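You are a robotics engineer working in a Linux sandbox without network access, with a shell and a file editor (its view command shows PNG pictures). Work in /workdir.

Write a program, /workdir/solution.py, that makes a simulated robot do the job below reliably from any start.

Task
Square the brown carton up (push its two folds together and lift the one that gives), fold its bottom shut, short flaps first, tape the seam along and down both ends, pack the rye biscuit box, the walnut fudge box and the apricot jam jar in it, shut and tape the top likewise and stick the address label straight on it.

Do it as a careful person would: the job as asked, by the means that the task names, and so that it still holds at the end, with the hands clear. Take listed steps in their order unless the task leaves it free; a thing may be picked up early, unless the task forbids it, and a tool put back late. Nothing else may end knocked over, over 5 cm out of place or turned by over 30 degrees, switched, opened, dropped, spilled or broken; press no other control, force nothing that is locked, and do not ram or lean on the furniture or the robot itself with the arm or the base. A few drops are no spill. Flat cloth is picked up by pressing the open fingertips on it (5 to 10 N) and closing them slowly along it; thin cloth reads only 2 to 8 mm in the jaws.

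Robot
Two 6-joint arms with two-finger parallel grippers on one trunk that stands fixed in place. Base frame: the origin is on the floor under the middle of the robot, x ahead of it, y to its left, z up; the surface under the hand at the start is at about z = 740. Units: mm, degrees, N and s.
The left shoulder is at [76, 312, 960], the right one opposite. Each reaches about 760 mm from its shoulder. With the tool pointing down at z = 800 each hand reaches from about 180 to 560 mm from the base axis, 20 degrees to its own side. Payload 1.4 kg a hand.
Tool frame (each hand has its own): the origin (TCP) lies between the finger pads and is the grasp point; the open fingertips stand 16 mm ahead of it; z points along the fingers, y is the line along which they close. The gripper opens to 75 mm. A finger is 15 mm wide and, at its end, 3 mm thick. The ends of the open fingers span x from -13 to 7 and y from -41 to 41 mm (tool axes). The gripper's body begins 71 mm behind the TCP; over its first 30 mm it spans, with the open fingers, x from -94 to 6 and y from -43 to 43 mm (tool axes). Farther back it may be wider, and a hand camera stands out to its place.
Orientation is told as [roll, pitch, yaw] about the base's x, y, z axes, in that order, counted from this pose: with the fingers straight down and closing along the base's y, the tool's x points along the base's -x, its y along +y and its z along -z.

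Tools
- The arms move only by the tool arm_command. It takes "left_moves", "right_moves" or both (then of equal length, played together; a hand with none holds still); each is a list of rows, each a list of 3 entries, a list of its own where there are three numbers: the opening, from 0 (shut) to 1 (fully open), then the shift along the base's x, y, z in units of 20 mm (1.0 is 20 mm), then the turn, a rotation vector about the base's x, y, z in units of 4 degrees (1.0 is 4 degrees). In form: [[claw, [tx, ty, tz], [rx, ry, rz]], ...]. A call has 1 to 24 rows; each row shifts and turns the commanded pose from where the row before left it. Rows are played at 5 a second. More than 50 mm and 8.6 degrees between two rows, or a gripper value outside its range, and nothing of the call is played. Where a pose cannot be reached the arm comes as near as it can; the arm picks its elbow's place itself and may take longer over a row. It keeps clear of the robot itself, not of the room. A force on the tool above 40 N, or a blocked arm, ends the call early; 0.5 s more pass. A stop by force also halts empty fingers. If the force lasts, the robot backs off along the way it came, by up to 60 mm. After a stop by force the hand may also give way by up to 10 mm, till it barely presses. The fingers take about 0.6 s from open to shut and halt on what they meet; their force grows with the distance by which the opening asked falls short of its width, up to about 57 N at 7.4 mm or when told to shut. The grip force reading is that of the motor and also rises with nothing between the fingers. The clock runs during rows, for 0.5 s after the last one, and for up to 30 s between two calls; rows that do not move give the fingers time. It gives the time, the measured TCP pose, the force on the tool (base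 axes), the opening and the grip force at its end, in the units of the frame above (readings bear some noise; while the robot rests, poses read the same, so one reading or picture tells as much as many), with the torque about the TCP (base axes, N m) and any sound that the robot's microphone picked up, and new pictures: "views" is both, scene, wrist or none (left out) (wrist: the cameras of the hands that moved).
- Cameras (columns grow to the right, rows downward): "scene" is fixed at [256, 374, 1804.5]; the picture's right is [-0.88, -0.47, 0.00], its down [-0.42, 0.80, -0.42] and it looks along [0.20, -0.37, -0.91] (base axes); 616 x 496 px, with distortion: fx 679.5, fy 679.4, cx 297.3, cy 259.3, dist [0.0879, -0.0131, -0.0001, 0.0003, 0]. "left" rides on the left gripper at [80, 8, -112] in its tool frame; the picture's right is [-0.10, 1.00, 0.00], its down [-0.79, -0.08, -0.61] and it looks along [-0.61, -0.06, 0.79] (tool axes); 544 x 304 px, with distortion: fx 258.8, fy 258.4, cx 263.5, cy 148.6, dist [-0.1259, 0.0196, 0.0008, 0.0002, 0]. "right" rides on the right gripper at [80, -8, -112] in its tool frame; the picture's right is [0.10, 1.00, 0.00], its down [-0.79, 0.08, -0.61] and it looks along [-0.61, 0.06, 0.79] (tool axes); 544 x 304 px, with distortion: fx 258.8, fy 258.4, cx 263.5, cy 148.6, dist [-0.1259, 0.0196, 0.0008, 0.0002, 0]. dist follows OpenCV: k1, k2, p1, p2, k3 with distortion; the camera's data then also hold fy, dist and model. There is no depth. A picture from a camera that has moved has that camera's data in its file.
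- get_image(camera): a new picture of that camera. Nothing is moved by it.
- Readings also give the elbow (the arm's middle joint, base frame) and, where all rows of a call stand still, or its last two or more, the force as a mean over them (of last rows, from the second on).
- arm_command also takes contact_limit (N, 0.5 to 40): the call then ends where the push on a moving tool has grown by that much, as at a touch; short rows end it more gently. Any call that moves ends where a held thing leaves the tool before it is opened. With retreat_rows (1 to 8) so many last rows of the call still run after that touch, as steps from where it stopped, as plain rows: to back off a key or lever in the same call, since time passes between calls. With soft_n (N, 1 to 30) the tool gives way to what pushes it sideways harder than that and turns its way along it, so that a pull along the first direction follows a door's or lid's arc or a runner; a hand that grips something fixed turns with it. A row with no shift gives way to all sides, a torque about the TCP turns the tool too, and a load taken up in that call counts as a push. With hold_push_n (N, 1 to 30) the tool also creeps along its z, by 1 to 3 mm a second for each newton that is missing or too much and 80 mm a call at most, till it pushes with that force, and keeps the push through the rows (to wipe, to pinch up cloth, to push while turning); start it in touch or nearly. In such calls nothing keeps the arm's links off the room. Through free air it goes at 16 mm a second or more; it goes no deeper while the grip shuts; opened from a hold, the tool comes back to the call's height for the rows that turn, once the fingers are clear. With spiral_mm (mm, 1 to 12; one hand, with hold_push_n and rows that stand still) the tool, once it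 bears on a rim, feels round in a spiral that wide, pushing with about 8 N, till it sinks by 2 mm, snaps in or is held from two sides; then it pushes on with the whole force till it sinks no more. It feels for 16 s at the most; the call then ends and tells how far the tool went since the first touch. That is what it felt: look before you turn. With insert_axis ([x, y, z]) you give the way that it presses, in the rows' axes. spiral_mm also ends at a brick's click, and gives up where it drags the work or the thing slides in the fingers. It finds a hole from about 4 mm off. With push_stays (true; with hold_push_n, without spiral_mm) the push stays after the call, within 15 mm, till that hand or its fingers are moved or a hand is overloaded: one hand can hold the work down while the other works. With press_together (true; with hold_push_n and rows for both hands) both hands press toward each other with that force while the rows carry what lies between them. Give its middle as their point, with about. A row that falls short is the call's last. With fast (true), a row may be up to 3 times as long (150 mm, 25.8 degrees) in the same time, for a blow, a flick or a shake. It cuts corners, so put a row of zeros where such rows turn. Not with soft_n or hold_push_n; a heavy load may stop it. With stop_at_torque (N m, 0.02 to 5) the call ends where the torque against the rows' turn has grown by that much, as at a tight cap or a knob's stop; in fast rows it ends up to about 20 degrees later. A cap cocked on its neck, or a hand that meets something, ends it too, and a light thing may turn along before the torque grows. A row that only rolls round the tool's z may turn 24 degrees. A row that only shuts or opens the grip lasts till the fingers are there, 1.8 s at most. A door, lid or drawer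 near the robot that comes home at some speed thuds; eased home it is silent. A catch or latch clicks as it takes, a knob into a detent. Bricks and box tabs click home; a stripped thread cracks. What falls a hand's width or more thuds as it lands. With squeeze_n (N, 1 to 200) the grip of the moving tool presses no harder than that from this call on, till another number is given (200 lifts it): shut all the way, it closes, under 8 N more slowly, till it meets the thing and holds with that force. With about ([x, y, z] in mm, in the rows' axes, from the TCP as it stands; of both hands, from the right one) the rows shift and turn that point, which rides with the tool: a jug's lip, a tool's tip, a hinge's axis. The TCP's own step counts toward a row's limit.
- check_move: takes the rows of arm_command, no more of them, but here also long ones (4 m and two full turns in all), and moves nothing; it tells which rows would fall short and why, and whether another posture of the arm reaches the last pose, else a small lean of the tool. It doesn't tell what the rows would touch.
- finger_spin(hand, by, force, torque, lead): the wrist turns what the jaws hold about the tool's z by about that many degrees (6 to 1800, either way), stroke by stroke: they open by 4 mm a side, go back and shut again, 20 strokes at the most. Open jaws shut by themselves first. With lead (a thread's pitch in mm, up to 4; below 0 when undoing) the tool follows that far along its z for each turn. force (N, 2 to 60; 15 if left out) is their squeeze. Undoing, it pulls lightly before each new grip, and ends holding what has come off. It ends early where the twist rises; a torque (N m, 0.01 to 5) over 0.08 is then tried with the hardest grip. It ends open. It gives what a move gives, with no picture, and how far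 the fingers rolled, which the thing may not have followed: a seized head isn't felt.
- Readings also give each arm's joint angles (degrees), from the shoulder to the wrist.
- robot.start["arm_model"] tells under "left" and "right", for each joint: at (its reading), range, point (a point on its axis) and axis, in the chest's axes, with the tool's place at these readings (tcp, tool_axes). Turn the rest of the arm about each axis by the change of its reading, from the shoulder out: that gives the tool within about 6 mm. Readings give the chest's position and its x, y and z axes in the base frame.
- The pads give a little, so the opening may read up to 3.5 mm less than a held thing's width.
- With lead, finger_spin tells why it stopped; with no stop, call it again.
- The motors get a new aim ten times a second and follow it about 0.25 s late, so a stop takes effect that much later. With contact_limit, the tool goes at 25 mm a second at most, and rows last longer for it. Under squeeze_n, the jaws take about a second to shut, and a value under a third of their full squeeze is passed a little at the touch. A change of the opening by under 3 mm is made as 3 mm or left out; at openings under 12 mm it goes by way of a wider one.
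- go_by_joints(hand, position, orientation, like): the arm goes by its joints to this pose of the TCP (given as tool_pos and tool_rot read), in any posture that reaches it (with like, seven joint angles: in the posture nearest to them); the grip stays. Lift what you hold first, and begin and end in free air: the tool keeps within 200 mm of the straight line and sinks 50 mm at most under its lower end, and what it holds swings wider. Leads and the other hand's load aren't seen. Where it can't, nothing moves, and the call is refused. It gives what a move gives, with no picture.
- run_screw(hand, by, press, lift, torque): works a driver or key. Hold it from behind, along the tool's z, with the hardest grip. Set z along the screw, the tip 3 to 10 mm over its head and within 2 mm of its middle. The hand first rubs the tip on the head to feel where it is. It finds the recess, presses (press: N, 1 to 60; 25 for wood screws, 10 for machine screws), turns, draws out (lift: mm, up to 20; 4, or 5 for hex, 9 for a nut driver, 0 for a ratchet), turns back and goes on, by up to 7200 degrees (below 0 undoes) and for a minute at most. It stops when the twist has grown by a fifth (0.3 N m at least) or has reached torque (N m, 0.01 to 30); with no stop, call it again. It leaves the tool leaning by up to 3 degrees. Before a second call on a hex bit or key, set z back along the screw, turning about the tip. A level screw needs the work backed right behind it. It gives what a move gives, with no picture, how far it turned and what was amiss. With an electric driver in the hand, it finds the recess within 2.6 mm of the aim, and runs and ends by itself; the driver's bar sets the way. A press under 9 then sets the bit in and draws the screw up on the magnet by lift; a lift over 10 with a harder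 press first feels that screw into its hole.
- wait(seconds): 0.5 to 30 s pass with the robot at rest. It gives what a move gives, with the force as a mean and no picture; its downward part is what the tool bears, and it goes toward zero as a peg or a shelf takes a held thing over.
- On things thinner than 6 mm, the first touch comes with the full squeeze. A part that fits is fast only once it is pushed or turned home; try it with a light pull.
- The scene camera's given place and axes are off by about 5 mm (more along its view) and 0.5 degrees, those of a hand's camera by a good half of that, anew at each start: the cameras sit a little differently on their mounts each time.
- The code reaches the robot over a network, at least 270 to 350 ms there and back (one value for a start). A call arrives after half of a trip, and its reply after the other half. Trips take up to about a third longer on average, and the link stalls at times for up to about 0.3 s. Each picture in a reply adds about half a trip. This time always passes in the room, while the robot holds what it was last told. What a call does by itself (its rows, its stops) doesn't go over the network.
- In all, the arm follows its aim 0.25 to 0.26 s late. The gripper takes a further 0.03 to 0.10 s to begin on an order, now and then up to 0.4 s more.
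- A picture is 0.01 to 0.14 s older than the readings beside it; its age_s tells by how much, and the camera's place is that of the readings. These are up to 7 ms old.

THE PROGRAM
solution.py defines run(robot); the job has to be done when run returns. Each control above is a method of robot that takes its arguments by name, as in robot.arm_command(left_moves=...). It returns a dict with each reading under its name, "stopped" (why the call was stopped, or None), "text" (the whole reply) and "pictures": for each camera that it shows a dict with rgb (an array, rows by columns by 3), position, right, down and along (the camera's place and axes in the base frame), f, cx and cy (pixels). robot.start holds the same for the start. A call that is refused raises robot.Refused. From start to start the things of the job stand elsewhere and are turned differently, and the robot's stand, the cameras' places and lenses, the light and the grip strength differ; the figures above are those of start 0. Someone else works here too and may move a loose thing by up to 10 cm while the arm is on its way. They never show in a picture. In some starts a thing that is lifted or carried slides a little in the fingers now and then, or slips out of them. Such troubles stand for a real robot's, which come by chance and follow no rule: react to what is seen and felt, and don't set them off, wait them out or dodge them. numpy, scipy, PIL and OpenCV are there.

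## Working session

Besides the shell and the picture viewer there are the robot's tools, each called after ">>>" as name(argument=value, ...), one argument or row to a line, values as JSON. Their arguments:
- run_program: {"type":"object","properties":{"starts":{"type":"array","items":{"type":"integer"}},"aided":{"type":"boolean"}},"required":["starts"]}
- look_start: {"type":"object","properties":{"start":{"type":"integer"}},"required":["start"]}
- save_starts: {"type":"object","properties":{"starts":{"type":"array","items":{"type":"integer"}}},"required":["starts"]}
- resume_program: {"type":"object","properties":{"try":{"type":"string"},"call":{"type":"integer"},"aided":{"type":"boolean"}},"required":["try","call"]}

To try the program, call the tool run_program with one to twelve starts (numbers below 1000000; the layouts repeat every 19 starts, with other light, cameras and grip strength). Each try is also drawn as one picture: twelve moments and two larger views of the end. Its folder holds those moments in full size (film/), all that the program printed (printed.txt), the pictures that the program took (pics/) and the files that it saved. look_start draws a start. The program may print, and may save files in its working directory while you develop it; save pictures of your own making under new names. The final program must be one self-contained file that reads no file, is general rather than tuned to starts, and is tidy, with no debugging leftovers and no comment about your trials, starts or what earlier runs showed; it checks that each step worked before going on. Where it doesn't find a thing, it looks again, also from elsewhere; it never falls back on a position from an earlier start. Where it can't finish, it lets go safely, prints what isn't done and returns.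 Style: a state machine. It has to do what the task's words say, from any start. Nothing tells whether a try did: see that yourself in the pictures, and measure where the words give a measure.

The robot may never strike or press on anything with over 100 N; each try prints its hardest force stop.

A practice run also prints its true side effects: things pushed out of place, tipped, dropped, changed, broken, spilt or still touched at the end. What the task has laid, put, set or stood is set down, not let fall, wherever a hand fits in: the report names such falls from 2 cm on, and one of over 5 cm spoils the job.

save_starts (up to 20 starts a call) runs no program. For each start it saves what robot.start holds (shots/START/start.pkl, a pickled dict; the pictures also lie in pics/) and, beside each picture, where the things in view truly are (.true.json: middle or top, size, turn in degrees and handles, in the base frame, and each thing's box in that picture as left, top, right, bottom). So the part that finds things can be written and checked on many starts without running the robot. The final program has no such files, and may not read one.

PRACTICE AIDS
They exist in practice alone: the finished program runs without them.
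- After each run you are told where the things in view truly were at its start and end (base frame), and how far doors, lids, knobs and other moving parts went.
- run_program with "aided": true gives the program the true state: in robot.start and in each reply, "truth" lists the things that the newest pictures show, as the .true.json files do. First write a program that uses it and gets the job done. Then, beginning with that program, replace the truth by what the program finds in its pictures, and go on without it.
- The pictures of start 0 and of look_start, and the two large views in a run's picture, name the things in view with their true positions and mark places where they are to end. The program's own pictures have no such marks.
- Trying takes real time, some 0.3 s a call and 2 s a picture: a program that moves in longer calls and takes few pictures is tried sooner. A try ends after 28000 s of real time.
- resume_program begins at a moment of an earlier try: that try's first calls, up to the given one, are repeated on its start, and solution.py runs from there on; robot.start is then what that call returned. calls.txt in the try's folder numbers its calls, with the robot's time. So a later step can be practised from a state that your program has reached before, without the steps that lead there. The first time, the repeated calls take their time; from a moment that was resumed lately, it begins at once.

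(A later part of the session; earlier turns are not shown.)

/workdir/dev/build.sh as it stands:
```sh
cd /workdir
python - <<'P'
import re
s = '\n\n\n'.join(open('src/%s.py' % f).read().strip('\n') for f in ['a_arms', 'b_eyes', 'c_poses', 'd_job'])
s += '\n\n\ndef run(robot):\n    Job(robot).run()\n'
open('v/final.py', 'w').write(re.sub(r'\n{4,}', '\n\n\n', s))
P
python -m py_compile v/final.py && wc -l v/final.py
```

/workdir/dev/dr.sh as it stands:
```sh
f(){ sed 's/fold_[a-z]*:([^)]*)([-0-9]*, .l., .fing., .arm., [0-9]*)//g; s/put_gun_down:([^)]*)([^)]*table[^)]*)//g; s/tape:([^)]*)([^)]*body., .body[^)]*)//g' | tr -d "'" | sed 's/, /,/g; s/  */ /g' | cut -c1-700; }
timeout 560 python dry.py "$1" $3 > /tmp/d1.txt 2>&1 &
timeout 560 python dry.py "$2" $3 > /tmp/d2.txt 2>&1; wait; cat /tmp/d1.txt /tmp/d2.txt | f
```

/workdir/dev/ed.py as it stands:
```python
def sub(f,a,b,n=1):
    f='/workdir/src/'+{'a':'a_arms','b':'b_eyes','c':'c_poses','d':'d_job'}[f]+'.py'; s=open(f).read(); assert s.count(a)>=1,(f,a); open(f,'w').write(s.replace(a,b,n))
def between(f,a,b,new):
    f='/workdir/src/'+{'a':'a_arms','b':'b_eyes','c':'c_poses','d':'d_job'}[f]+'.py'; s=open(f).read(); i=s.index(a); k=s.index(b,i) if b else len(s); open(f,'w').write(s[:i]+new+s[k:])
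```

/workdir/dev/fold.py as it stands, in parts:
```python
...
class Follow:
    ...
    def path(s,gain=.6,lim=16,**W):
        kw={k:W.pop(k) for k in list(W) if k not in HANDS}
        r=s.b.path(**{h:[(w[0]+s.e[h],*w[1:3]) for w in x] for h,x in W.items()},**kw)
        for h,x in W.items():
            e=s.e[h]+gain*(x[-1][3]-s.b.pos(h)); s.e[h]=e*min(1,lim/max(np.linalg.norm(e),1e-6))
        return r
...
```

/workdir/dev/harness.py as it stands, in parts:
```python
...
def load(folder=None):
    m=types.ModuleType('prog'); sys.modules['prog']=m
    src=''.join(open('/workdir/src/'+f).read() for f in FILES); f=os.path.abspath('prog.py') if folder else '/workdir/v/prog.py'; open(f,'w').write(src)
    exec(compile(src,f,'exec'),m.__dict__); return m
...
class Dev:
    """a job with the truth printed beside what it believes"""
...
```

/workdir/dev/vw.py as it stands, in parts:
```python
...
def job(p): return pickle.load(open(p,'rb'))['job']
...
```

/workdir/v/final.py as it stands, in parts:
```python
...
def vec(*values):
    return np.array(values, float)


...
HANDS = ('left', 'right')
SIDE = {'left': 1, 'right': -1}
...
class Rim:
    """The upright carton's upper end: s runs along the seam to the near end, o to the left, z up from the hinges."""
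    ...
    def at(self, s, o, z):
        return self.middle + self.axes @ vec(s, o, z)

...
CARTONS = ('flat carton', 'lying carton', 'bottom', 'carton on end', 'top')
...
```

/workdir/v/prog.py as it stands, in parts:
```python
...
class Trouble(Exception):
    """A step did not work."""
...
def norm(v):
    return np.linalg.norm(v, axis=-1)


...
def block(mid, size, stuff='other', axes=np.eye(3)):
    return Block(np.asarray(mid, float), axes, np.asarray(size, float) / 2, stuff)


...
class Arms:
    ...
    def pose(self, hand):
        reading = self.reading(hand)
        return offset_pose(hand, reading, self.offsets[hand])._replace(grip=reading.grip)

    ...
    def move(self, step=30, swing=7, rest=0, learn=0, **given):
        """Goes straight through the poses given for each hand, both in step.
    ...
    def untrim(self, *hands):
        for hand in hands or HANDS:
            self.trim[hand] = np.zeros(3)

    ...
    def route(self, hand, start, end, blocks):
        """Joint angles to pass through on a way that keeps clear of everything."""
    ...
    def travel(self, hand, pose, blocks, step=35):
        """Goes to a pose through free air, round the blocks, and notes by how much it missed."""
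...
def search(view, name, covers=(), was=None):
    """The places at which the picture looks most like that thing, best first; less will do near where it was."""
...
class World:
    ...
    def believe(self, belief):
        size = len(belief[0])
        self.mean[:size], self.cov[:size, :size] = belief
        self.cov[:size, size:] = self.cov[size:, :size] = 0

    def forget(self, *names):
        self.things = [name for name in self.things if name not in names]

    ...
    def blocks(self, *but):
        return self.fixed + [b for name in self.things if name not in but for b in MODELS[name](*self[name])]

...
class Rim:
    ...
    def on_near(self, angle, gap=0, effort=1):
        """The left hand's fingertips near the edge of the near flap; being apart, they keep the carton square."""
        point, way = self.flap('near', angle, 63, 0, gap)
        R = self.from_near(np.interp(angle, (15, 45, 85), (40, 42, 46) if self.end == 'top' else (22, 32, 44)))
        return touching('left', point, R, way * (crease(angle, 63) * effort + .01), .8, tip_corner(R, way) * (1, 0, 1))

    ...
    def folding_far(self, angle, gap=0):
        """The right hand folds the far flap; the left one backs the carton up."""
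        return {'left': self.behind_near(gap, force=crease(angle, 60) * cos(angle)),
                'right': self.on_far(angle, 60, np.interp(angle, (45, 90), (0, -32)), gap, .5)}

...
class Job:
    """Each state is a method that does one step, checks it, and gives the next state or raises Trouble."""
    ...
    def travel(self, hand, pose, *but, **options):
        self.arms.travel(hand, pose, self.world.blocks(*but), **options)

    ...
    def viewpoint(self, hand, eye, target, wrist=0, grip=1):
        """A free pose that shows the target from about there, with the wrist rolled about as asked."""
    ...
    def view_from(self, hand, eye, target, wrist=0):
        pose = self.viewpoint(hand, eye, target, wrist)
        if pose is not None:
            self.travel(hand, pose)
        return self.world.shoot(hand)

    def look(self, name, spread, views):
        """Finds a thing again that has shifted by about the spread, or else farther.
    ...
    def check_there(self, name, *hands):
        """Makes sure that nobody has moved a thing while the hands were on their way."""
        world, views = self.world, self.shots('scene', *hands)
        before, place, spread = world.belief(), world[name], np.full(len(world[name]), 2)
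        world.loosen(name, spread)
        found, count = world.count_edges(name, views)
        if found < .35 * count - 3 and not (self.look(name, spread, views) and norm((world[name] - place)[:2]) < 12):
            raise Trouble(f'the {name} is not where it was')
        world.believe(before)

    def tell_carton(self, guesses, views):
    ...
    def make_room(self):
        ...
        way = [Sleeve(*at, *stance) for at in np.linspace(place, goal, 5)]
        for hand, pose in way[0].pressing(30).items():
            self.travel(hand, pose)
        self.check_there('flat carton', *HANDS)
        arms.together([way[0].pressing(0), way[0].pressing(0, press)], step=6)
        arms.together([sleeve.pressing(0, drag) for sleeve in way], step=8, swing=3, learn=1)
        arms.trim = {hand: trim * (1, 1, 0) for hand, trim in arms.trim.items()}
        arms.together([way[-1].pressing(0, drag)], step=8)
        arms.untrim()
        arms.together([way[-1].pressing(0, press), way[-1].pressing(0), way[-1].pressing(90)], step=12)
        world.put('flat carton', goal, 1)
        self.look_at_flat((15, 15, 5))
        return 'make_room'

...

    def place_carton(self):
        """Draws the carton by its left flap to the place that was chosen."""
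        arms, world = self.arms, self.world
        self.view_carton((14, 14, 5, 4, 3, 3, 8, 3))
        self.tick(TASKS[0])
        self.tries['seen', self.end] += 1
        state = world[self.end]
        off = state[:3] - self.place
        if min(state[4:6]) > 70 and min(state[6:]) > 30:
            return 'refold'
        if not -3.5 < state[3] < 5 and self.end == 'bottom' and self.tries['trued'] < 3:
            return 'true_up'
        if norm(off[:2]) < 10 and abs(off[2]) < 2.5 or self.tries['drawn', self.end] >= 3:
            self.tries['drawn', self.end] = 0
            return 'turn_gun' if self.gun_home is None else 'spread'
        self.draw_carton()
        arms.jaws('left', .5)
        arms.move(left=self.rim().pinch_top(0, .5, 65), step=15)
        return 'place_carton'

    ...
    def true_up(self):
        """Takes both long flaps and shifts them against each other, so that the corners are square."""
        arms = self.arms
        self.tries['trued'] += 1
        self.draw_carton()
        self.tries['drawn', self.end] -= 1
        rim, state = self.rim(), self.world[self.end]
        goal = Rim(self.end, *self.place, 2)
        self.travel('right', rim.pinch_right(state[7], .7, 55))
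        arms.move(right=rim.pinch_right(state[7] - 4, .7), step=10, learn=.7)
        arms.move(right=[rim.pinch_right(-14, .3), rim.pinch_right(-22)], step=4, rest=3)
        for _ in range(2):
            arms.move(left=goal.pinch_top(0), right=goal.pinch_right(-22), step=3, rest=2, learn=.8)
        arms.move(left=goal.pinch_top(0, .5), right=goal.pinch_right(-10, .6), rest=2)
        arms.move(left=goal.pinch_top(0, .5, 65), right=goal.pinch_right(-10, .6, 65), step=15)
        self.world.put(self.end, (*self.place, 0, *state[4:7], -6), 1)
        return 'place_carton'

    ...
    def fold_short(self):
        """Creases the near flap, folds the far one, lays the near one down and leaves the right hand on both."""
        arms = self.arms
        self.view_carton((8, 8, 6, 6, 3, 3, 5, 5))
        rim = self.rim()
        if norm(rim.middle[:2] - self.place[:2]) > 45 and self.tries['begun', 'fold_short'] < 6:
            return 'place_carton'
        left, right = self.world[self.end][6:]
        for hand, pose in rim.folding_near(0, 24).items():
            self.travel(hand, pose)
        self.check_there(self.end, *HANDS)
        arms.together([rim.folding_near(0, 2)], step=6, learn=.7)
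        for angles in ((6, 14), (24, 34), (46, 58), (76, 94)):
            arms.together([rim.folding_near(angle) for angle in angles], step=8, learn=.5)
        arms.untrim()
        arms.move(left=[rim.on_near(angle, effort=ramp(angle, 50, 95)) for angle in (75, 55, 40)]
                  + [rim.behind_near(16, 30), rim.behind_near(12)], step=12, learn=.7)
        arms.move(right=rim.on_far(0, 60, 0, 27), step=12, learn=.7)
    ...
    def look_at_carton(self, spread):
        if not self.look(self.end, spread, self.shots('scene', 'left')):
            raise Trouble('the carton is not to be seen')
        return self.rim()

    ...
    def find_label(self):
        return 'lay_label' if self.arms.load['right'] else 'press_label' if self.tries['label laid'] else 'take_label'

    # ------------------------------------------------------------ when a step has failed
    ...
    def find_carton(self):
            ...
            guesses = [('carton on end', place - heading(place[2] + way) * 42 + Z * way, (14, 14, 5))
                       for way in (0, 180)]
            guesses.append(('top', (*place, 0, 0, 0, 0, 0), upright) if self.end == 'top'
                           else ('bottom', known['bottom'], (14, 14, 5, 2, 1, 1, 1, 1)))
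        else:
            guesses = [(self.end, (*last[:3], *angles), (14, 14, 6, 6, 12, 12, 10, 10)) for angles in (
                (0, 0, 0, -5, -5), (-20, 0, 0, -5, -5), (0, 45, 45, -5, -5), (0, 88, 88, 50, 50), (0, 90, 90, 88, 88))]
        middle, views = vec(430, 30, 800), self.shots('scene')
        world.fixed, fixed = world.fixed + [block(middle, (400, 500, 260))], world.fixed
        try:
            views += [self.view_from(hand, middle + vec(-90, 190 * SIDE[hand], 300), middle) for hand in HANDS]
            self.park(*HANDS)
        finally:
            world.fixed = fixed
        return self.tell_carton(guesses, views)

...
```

```bash
cd /workdir/runs; for r in 141_start{99,100,101,102,103,104,105,106,107,110,113,114} 144_start1{22,25,26,27,28,29,30,31,32,33,41,47}; do python - $r <<'E'
import sys,re
r=sys.argv[1]; o=[]; st=''
for l in open(r+'/log.txt'):
    if l.startswith(' ['):
        m=re.search(r'look bottom \S+ true\((.*?)\) err\((.*?)\)',l)
        if m: o.append(f"{st[:5]}:{m[1].split(',')[3]}/{m[2].split(',')[3]}")
    else:
        s=l.split()[1]
        if s=='true_up' and st!='true_up': o.append('TRUE')
        st=s
        if st.startswith('fold_lo'): break
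print(r[9:],' '.join(o))
E
done
```

```text
99 place:-8/0 TRUE place:-8/0 TRUE place:0/0 fold_:-1/0 find_:-22/21 find_:-/- find_:-/- find_:-/- find_:-/- place:-22/0 TRUE place:2/0 fold_:1/0
100 place:1/0 fold_:0/0
101 place:-13/0 TRUE place:1/1 fold_:0/0
102 place:2/0 place:0/0 fold_:0/0
103 find_:-/- place:-10/1 TRUE place:0/0 fold_:0/0
104 place:-9/2 TRUE place:0/0 fold_:-1/0
105 place:2/0 place:0/0 fold_:0/0
106 place:-10/1 TRUE place:-2/0 fold_:-2/0
107 place:-18/2 TRUE place:0/0 fold_:0/0
110 find_:-/- place:-10/1 TRUE place:0/0 fold_:-1/1
113 place:-3/1 place:-4/0 TRUE place:-1/1 place:-1/1 fold_:-2/1
114 
122 place:-5/1 TRUE place:0/0 fold_:-1/0
125 place:-7/0 TRUE place:-2/0 place:-3/-1 fold_:-4/-1
126 place:-2/1 place:-1/1 fold_:-1/1
127 place:-8/0 TRUE place:0/0 fold_:0/0
128 place:0/1 place:0/0 fold_:-1/0
129 place:0/1 place:0/0 place:-1/1 place:-1/1 find_:-1/1 find_:-/- find_:-/- find_:-/- find_:-/- place:-1/0 place:-1/2 place:-2/1 fold_:-3/1
130 place:-8/1 TRUE place:1/0 fold_:0/1
131 place:-2/0 fold_:-2/0
132 place:-6/0 TRUE place:-6/0 TRUE place:-1/-1 fold_:-3/0
133 place:-4/1 TRUE place:-4/1 TRUE place:-1/1 fold_:-1/0
141 place:0/1 fold_:-1/0
147 place:0/1 place:-1/0 fold_:-1/0
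```

```bash
cd /workdir/dev; timeout 100 python - <<'E'
from y1 import *
import glob,re
for end in RIM:
    r=Rim(end,430,25,150); print(end,(r.on_near(94).aim-r.middle)@r.axes,(r.folding_far(92)['right'].aim-r.middle)@r.axes)
for f in sorted(glob.glob('/workdir/runs/14[14]_*/log.txt')):
    L=[l for l in open(f) if 'fold_shor' in l and '|l' in l and '|r' in l]; o=[]
    for i in range(0,len(L),11):
        if i+9<len(L): o.append(re.search(r'\|l (\S+)',L[i+4])[1]+re.search(r'\|r (\S+)',L[i+9])[1])
    print(f[23:27],*o,end=' ; ')
E
```

```text
bottom [44.8 -0.   7.8] [-29.4 -31.8  16.7]
top [44.2 -0.   8. ] [-29.4 -31.8  16.7]
100/ (45,-2,10)(-32,-25,16) (45,-2,6)(-34,-22,17) ; 101/ (46,-1,9)(-33,-26,16) (46,0,6)(-34,-23,17) ; 102/ (46,0,11)(-34,-29,14) (46,0,7)(-34,-24,16) ; 103/ (46,-2,8)(-40,-4,58) (44,-2,6)(-26,-27,16) ; 104/ (47,0,8)(-33,-29,13) (45,0,7)(-35,-24,17) ; 105/ (47,-1,8)(-32,-27,15) (44,-3,7)(-33,-24,15) ; 106/ (47,-3,7)(-32,-28,14) (45,-1,8)(-33,-25,16) ; 107/ (45,-1,8)(-34,-26,16) (45,-1,6)(-34,-27,16) ; 110/ (44,-1,9)(-33,-28,15) (45,0,7)(-35,-26,16) ; 113/ (48,-2,8)(-34,-26,14) (47,1,6)(-34,-26,16) ; 114/ ; 99/l (46,1,7)(-33,-28,14) (46,-1,5)(-33,-25,16) ; 122/ (45,-1,9)(-32,-27,16) (46,-1,5)(-80,-5,73) ; 125/ (47,-4,8)(-31,-27,13) (45,-2,6)(-33,-25,16) ; 126/ (44,-1,10)(-32,-27,14) (45,-1,8)(-34,-26,16) ; 127/ (45,-3,9)(-33,-28,14) (45,1,7)(-35,-24,17) ; 128/ (46,-1,7)(-32,-29,15) (49,1,6)(-35,-25,17) ; 129/ (47,-3,7)(-33,-27,15) (46,-2,6)(-34,-22,16) ; 130/ (46,0,8)(-34,-29,14) (45,0,7)(-34,-26,16) ; 131/ (45,-4,8)(-31,-26,16) (45,1,6)(-34,-25,15) ; 132/ (47,-4,11)(-30,-26,14) (47,-1,5)(-34,-22,17) ; 133/ (46,-2,8)(-33,-28,15) ; 141/ (46,-2,8)(-34,-28,14) (47,0,7)(-34,-23,18) ; 147/ (46,-1,8)(-33,-27,14) (46,3,7)(-34,-28,17) ; 
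```

```bash
cd /workdir/runs; for r in 144_start1{22,25,26,27,28,29,30,31,32,41,47}; do grep "look top" $r/log.txt | tail -3 | sed 's/true([^)]*)//; s/look top//; s/err(\([^,]*,[^,]*,[^,]*\)[^)]*)/e(\1)/' | tr '\n' ' '; echo; done; grep -c "is not where it was" 14[14]_*/printed.txt | grep -v ":0"; grep -h "is not where" 14[1-5]_*/printed.txt | sort | uniq -c
```

```text
 [444]  0.57  e(1,-1,0) s75/87 l100/223  [497]  0.46  e(3,-1,0) s59/134 r84/141 l108/266  [558]  0.39  e(4,-3,0) s55/130 r59/171 l95/256 r58/173 l95/235 s53/130 
 [453]  0.61  e(-4,-11,-3) s65/91 l130/223  [505]  0.49  e(-6,-10,-2) s93/168 r99/139 l125/284  [566]  0.43  e(-5,-11,-2) s80/175 r62/173 l110/267 r58/169 l114/265 s80/173 
 [418]  0.43  e(-7,1,0) s43/53 l84/214  [470]  0.52  e(-9,3,0) s94/158 r78/142 l112/237 r84/138 l115/259 s89/193  [530]  0.43  e(-9,3,0) s77/193 r62/174 l108/273 r61/175 l104/275 s74/198 
 [432]  0.55  e(-6,7,0) s70/96 l98/218  [484]  0.52  e(-4,7,0) s100/185 r89/167 l131/252  [544]  0.43  e(-5,7,1) s82/166 r62/177 l112/271 
 [428]  0.55  e(9,-1,-1) s45/84 l120/222  [480]  0.46  e(8,-2,-1) s72/222 r85/167 l133/264  [540]  0.39  e(8,-3,-1) s71/210 r76/185 l103/254 r79/179 l112/248 s67/213 
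 [708]  0.35  e(-6,6,1) s77/185 r19/175 l115/259 r29/174 l110/258 s68/183  [732]  0.37  e(-6,6,0) s77/177 r22/178 l113/259 r31/176 l104/254 s73/155  [756]  0.36  e(-6,7,1) s83/156 r22/171 l103/247 r31/173 l102/253 s71/155 
 [455]  0.49  e(-1,1,0) s14/30 l109/215  [507]  0.50  e(-4,5,1) s66/155 r113/147 l123/270  [568]  0.41  e(-3,4,1) s50/175 r64/177 l120/258 r66/180 l125/237 s48/188 
 [440]  0.55  e(-8,2,0) s50/58 l100/210  [492]  0.49  e(-9,3,1) s93/203 r68/134 l121/273  [553]  0.41  e(-9,2,1) s82/207 r52/165 l117/245 r50/163 l115/245 s78/205 
 [560]  0.50  e(-2,6,1) s72/100 l74/197  [612]  0.51  e(0,5,0) s132/215 r83/183 l100/210  [673]  0.41  e(2,4,0) s106/232 r53/159 l84/231 r53/163 l105/231 s102/239 
 [434]  0.56  e(2,-1,-1) s51/89 l107/226  [487]  0.48  e(3,-1,0) s89/188 r13/174 l40/245 r104/144 l119/264 s73/196  [548]  0.39  e(3,0,0) s65/172 r65/185 l93/244 r68/183 l99/226 s68/179 
 [460]  0.58  e(11,0,-1) s52/70 l118/222  [512]  0.44  e(9,-1,0) s88/191 r42/163 l131/251  [573]  0.37  e(9,-2,-1) s72/176 r37/178 l109/242 r57/180 l113/244 s55/174 
144_start129/printed.txt:1
144_start133/printed.txt:1
      1 340 recover; pack: the top is not where it was
      5 lay_label: the top is not where it was
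      1 make_room: the rye biscuit box is not where it was
      1 pick_goods: the rye biscuit box is not where it was
      1 place_carton: the bottom is not where it was
```

```bash
cd /workdir/dev && python - <<'E'
from ed import *
sub('d','''        if found < .35 * count - 3 and not (self.look(name, spread, views) and norm((world[name] - place)[:2]) < 12):
            raise Trouble(f'the {name} is not where it was')
        world.believe(before)
''','''        if found < .35 * count - 3:
            seen = self.look(name, spread, views)
            self.tries['hidden', self.state, name] += not seen
            if norm((world[name] - place)[:2]) > 12 if seen else self.tries['hidden', self.state, name] < 3:
                raise Trouble(f'the {name} is not where it was')
        world.believe(before)
''')
sub('d','''        if not -3.5 < state[3] < 5 and self.end == 'bottom' and self.tries['trued'] < 3:
            return 'true_up'
''','''        if self.is_askew(-1.7):
            return 'true_up'
''')
sub('d','''    def place_carton(self):
''','''    def is_askew(self, least):
        """Whether the walls lean so far that the push on a short flap could fold them up."""
        return self.end == 'bottom' and self.tries['trued'] < 7 and not least < self.world['bottom'][3] < 5

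    def place_carton(self):
''')
sub('d',"goal = Rim(self.end, *self.place, 2)","goal = Rim(self.end, *self.place, 3)")
sub('d','''        if norm(rim.middle[:2] - self.place[:2]) > 45 and self.tries['begun', 'fold_short'] < 6:
            return 'place_carton'
''','''        if norm(rim.middle[:2] - self.place[:2]) > 45 and self.tries['begun', 'fold_short'] < 6:
            return 'place_carton'
        if self.is_askew(-2.7):
            return 'true_up'
''')
sub('d','''        arms.untrim()
        arms.move(left=[rim.on_near(angle, effort''','''        arms.untrim()
        if norm(arms.pose('left').p - rim.on_near(94).aim) > 14:
            raise Trouble('the near flap does not fold')
        arms.move(left=[rim.on_near(angle, effort''')
sub('d','''        world.fixed, fixed = world.fixed + [block(middle, (400, 500, 260))], world.fixed''','''        world.fixed, fixed = world.fixed + [block(middle, (440, 560, 410))], world.fixed''')
sub('d','''middle + vec(-90, 190 * SIDE[hand], 300), middle) for hand in HANDS]''','''middle + vec(-70, 270 * SIDE[hand], 360), middle) for hand in HANDS]''')
sub('d','''        return 'lay_label' if self.arms.load['right'] else 'press_label' if self.tries['label laid'] else 'take_label'
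''','''        """Takes up the labelling again; a label in the hand is held aside while the carton is looked for."""
        if not self.arms.load['right']:
            return 'press_label' if self.tries['label laid'] else 'take_label'
        rim = self.rim()
        self.travel('right', self.parks['right']._replace(grip=0))
        self.view_from('left', rim.at(200, 190, 220), rim.middle)
        self.look_at_carton((14, 14, 5, 1, 1, 1, 1, 1))
        return 'lay_label'
''')
E
bash build.sh; timeout 200 python - <<'E'
from vw import *
import glob
for run in ('146_start161','144_start130','144_start125'):
    J=job(sorted(glob.glob(f'/workdir/runs/{run}/state_1[67]*.pkl'))[0]); W=J.world; W.forget(*CARTONS)
    middle=vec(430,30,800); W.fixed=W.fixed+[block(middle,(440,560,410))]
    for h in HANDS: J.arms.reply[h+'_tool_pos']=J.parks[h].p; J.arms.reply[h+'_tool_rot']=[0,0,0]
    for h in HANDS:
        p=J.viewpoint(h,middle+vec(-70,270*SIDE[h],360),middle); print(run,h,p and (p.p,p.R[:,2]*100))
        t=time.time(); print(len(J.arms.route(h,J.parks[h],p,W.blocks())),round(time.time()-t,1))
E
```

```text
2653 v/final.py
146_start161 left (array([ 379.3,  199. , 1068.2]), array([ 15.5, -20. , -96.8]))
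3 0.0
146_start161 right (array([ 372.8, -139.4, 1066.6]), array([ 26.2,  20.4, -94.3]))
3 0.1
144_start130 left (array([ 379.3,  199. , 1068.2]), array([ 15.5, -20. , -96.8]))
3 0.2
144_start130 right (array([ 372.8, -139.4, 1066.6]), array([ 26.2,  20.4, -94.3]))
3 0.2Traceback (most recent call last):
  File "<stdin>", line 4, in <module>
IndexError: list index out of range
```

```bash
cd /workdir && cat > solution.py <<'E'
import sys; sys.path.insert(0,'/workdir/dev')
from harness import *
def run(robot):
    D=Dev(robot,loud=True); f=D.P.Job.is_askew
    D.P.Job.is_askew=lambda j,least: j.tries['begun','fold_short']+j.tries['begun','find_carton']>1 and f(j,least)
    D.run(until=('hold_flaps',),most=14,troubles=2)
E
```

```text
(no output)
```

>>> resume_program(
  try="146_start161",
  call=177,
  aided=true,
)

```text
start 161: the program ran to its end; ended at 724 s after 126 calls; force stops 0; side effects: parcel front bottom is still touched; picture: runs/148_start161/film.png
truly, at the start (base frame, mm): brown carton middle [470.0, 184.0, 742.0], turned -83.0 degrees; rye biscuit box middle [464.0, 438.0, 760.0], turned -89.0 degrees; brown carton inside top [423.0, 178.0, 818.0], turned -83.0 degrees; walnut fudge box middle [321.0, 403.0, 758.0], turned 153.0 degrees; apricot jam jar middle [556.0, 411.0, 765.0], turned -73.0 degrees; address label middle [525.0, -125.0, 815.0], turned -99.0 degrees; brown carton back bottom flap middle [399.0, 24.0, 751.0], turned to 0.0 degrees (shut 90.0, open 0.0); brown carton front bottom flap middle [379.0, 172.0, 742.0], turned to 0.0 degrees (shut 90.0, open 0.0); brown carton left bottom flap middle [380.0, 198.0, 748.0], turned to 0.0 degrees (shut 90.0, open 0.0); brown carton back wall middle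 [489.0, 36.0, 751.0], turned to 178.0 degrees (shut 90.0, open 0.0); brown carton left wall middle [467.0, 209.0, 748.0], turned to 2.0 degrees (shut 90.0, open 0.0); brown carton back top flap middle [580.0, 47.0, 751.0], turned to 0.0 degrees (shut 90.0, open 0.0); label feeder middle [556.0, -129.0, 777.0], turned -99.0 degrees; brown carton left top flap middle [554.0, 220.0, 748.0], turned to 0.0 degrees (shut 90.0, open 0.0); brown carton front top flap middle [561.0, 196.0, 742.0], turned to 0.0 degrees (shut 90.0, open 0.0); red tape gun middle [462.0, -321.0, 769.0], turned 9.0 degrees
truly, at the end (base frame, mm): brown carton middle [376.0, -49.0, 869.0], turned -31.0 degrees; rye biscuit box middle [461.0, 497.0, 760.0], turned -88.0 degrees; brown carton inside top [416.0, 16.0, 916.0], turned -31.0 degrees; walnut fudge box middle [321.0, 403.0, 758.0], turned 153.0 degrees; apricot jam jar middle [585.0, 412.0, 765.0], turned -73.0 degrees; address label middle [525.0, -125.0, 815.0], turned -99.0 degrees; brown carton front bottom flap middle [396.0, -17.0, 922.0], turned to 90.3 degrees (shut 90.0, open 0.0); brown carton right bottom flap middle [471.0, -16.0, 918.0], turned to 90.0 degrees (shut 90.0, open 0.0); brown carton back bottom flap middle [440.0, 56.0, 945.0], turned to 53.0 degrees (shut 90.0, open 0.0); brown carton left bottom flap middle [361.0, 49.0, 918.0], turned to 90.0 degrees (shut 90.0, open 0.0); brown carton back wall middle [456.0, 82.0, 869.0], turned to 90.3 degrees (shut 90.0, open 0.0); brown carton right wall middle [503.0, -36.0, 869.0], turned to 89.7 degrees (shut 90.0, open 0.0); brown carton left wall middle [329.0, 69.0, 869.0], turned to 89.7 degrees (shut 90.0, open 0.0); brown carton back top flap middle [455.0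, 81.0, 778.0], turned to 2.6 degrees (shut 90.0, open 0.0); brown carton left top flap middle [329.0, 69.0, 781.0], turned to 0.2 degrees (shut 90.0, open 0.0); label feeder middle [556.0, -129.0, 777.0], turned -99.0 degrees
truly, parts that move: brown carton back bottom flap turns from 90 (shut) to 0 (open) degrees: 0 at the start, -30.3 to 90.9 on the way, 53 at the end; brown carton front bottom flap turns from 90 (shut) to 0 (open) degrees: 0 at the start, -31.4 to 90.3 on the way, 90.3 at the end; brown carton left bottom flap turns from 90 (shut) to 0 (open) degrees: 0 at the start, 0 to 103.1 on the way, 90 at the end; brown carton back wall turns from 90 (shut) to 0 (open) degrees: 178 at the start, 85.5 to 178 on the way, 90.3 at the end; brown carton left wall turns from 90 (shut) to 0 (open) degrees: 2 at the start, 2 to 94.5 on the way, 89.7 at the end; brown carton back top flap turns from 90 (shut) to 0 (open) degrees: 0 at the start, -4.1 to 4 on the way, 2.6 at the end; brown carton left top flap turns from 90 (shut) to 0 (open) degrees: 0 at the start, 0 to 1.2 on the way, 0.2 at the end; brown carton front top flap turns from 90 (shut) to 0 (open) degrees: 0 at the start, -7.4 to 4.7 on the way, 0.4 at the end
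 [182] look bottom 0.49 true(428,35,152,-4,0,0,-8,-8) err(4,-8,-2,1,-2,1,-1,0) s164/352 r106/214 l13
fold_short: the near flap does not fold
  TROUBLE 192  ## box(-28,-25,20,-34,47,14,-15,-31)
193 recover; 199 find_carton;  [208] look bottom 0.50 true(425,8,168,-20,23,3,-13,-14) err(2,-8,-1,1,-2,1,-1,1) s121/365 l63/245 r
 [208] look bottom 0.50 true(-,-,-,-,-,-,-,-) err(-,-,-,-,-,-,-,-) s107/362 l71/197 r84/194 l101/208
 [208] look bottom 0.49 true(-,-,-,-,-,-,-,-) err(-,-,-,-,-,-,-,-) s118/408 l79/218 r77/211 l93/223 
 [208] look bottom NO true(-,-,-,-,-,-,-,-) err(-,-,-,-,-,-,-,-) s42/361 l27/227 r17/181 l27/239 r11
 [208] look bottom NO true(-,-,-,-,-,-,-,-) err(-,-,-,-,-,-,-,-) s29/321 l32/229 r9/186 l57/196 r47/
208 place_carton;  [213] look bottom 0.45 true(425,8,168,-20,23,3,-13,-14) err(1,-8,-1,1,-1,1,-1,2) s125/237 r137/262 
213 true_up; 229 place_carton;  [234] look bottom 0.42 true(436,37,156,2,22,3,-5,-14) err(4,-9,-1,1,-1,1,-2,2) s161/349 r84/198 l95
244 place_carton;  [249] look bottom 0.42 true(430,34,152,3,22,3,-5,-14) err(4,-9,-2,1,-2,1,-1,1) s169/341 r94/216 l10
249 spread; 256 fold_short;  [261] look bottom 0.42 true(430,33,152,2,22,3,-10,-14) err(3,-9,-2,1,-1,1,0,1) s158/345 r91/213 l88
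283 fold_long;  [286] look bottom 0.46 true(416,13,147,2,98,99,-10,-14) err(2,-6,-2,1,-1,-1,1,0) s103/214 l76/171
303 hold_flaps; todo ['fold and tape the bottom', 'pack the rye biscuit box', 'pack the walnut fudge box', 'pack the apricot jam jar', 'fold and tape the top', 'put the tape gun back', 'stick the label on'] 206s cpu 36
```

```bash
cd /workdir/dev && timeout 300 bash dr.sh "range(2,19,6)" "range(3,19,6)" 2>&1 | cut -c1-40; cd .. && awk 'length>120' v/final.py | wc -l; cp v/final.py solution.py && cp v/final.py v/sol_149.py
```

```text
fold_short: the near flap does not fold
2 7 [435. 15. 148.5] 590 (0,0,0)
fold_short: the near flap does not fold
8 7 [404. 30. 150.] 767 r(366,346,100)0 
fold_short: the near flap does not fold
14 7 [416. -10. 144.] 847 w(223,294,-80)
fold_short: the near flap does not fold
3 7 [441. 15. 150.] 586 (0,0,0)
fold_short: the near flap does not fold
9 7 [429. 30. 150.] 712 r(463,439,-89)0 
fold_short: the near flap does not fold
15 7 [441. 15. 150.] 615 (0,0,0)
0
```

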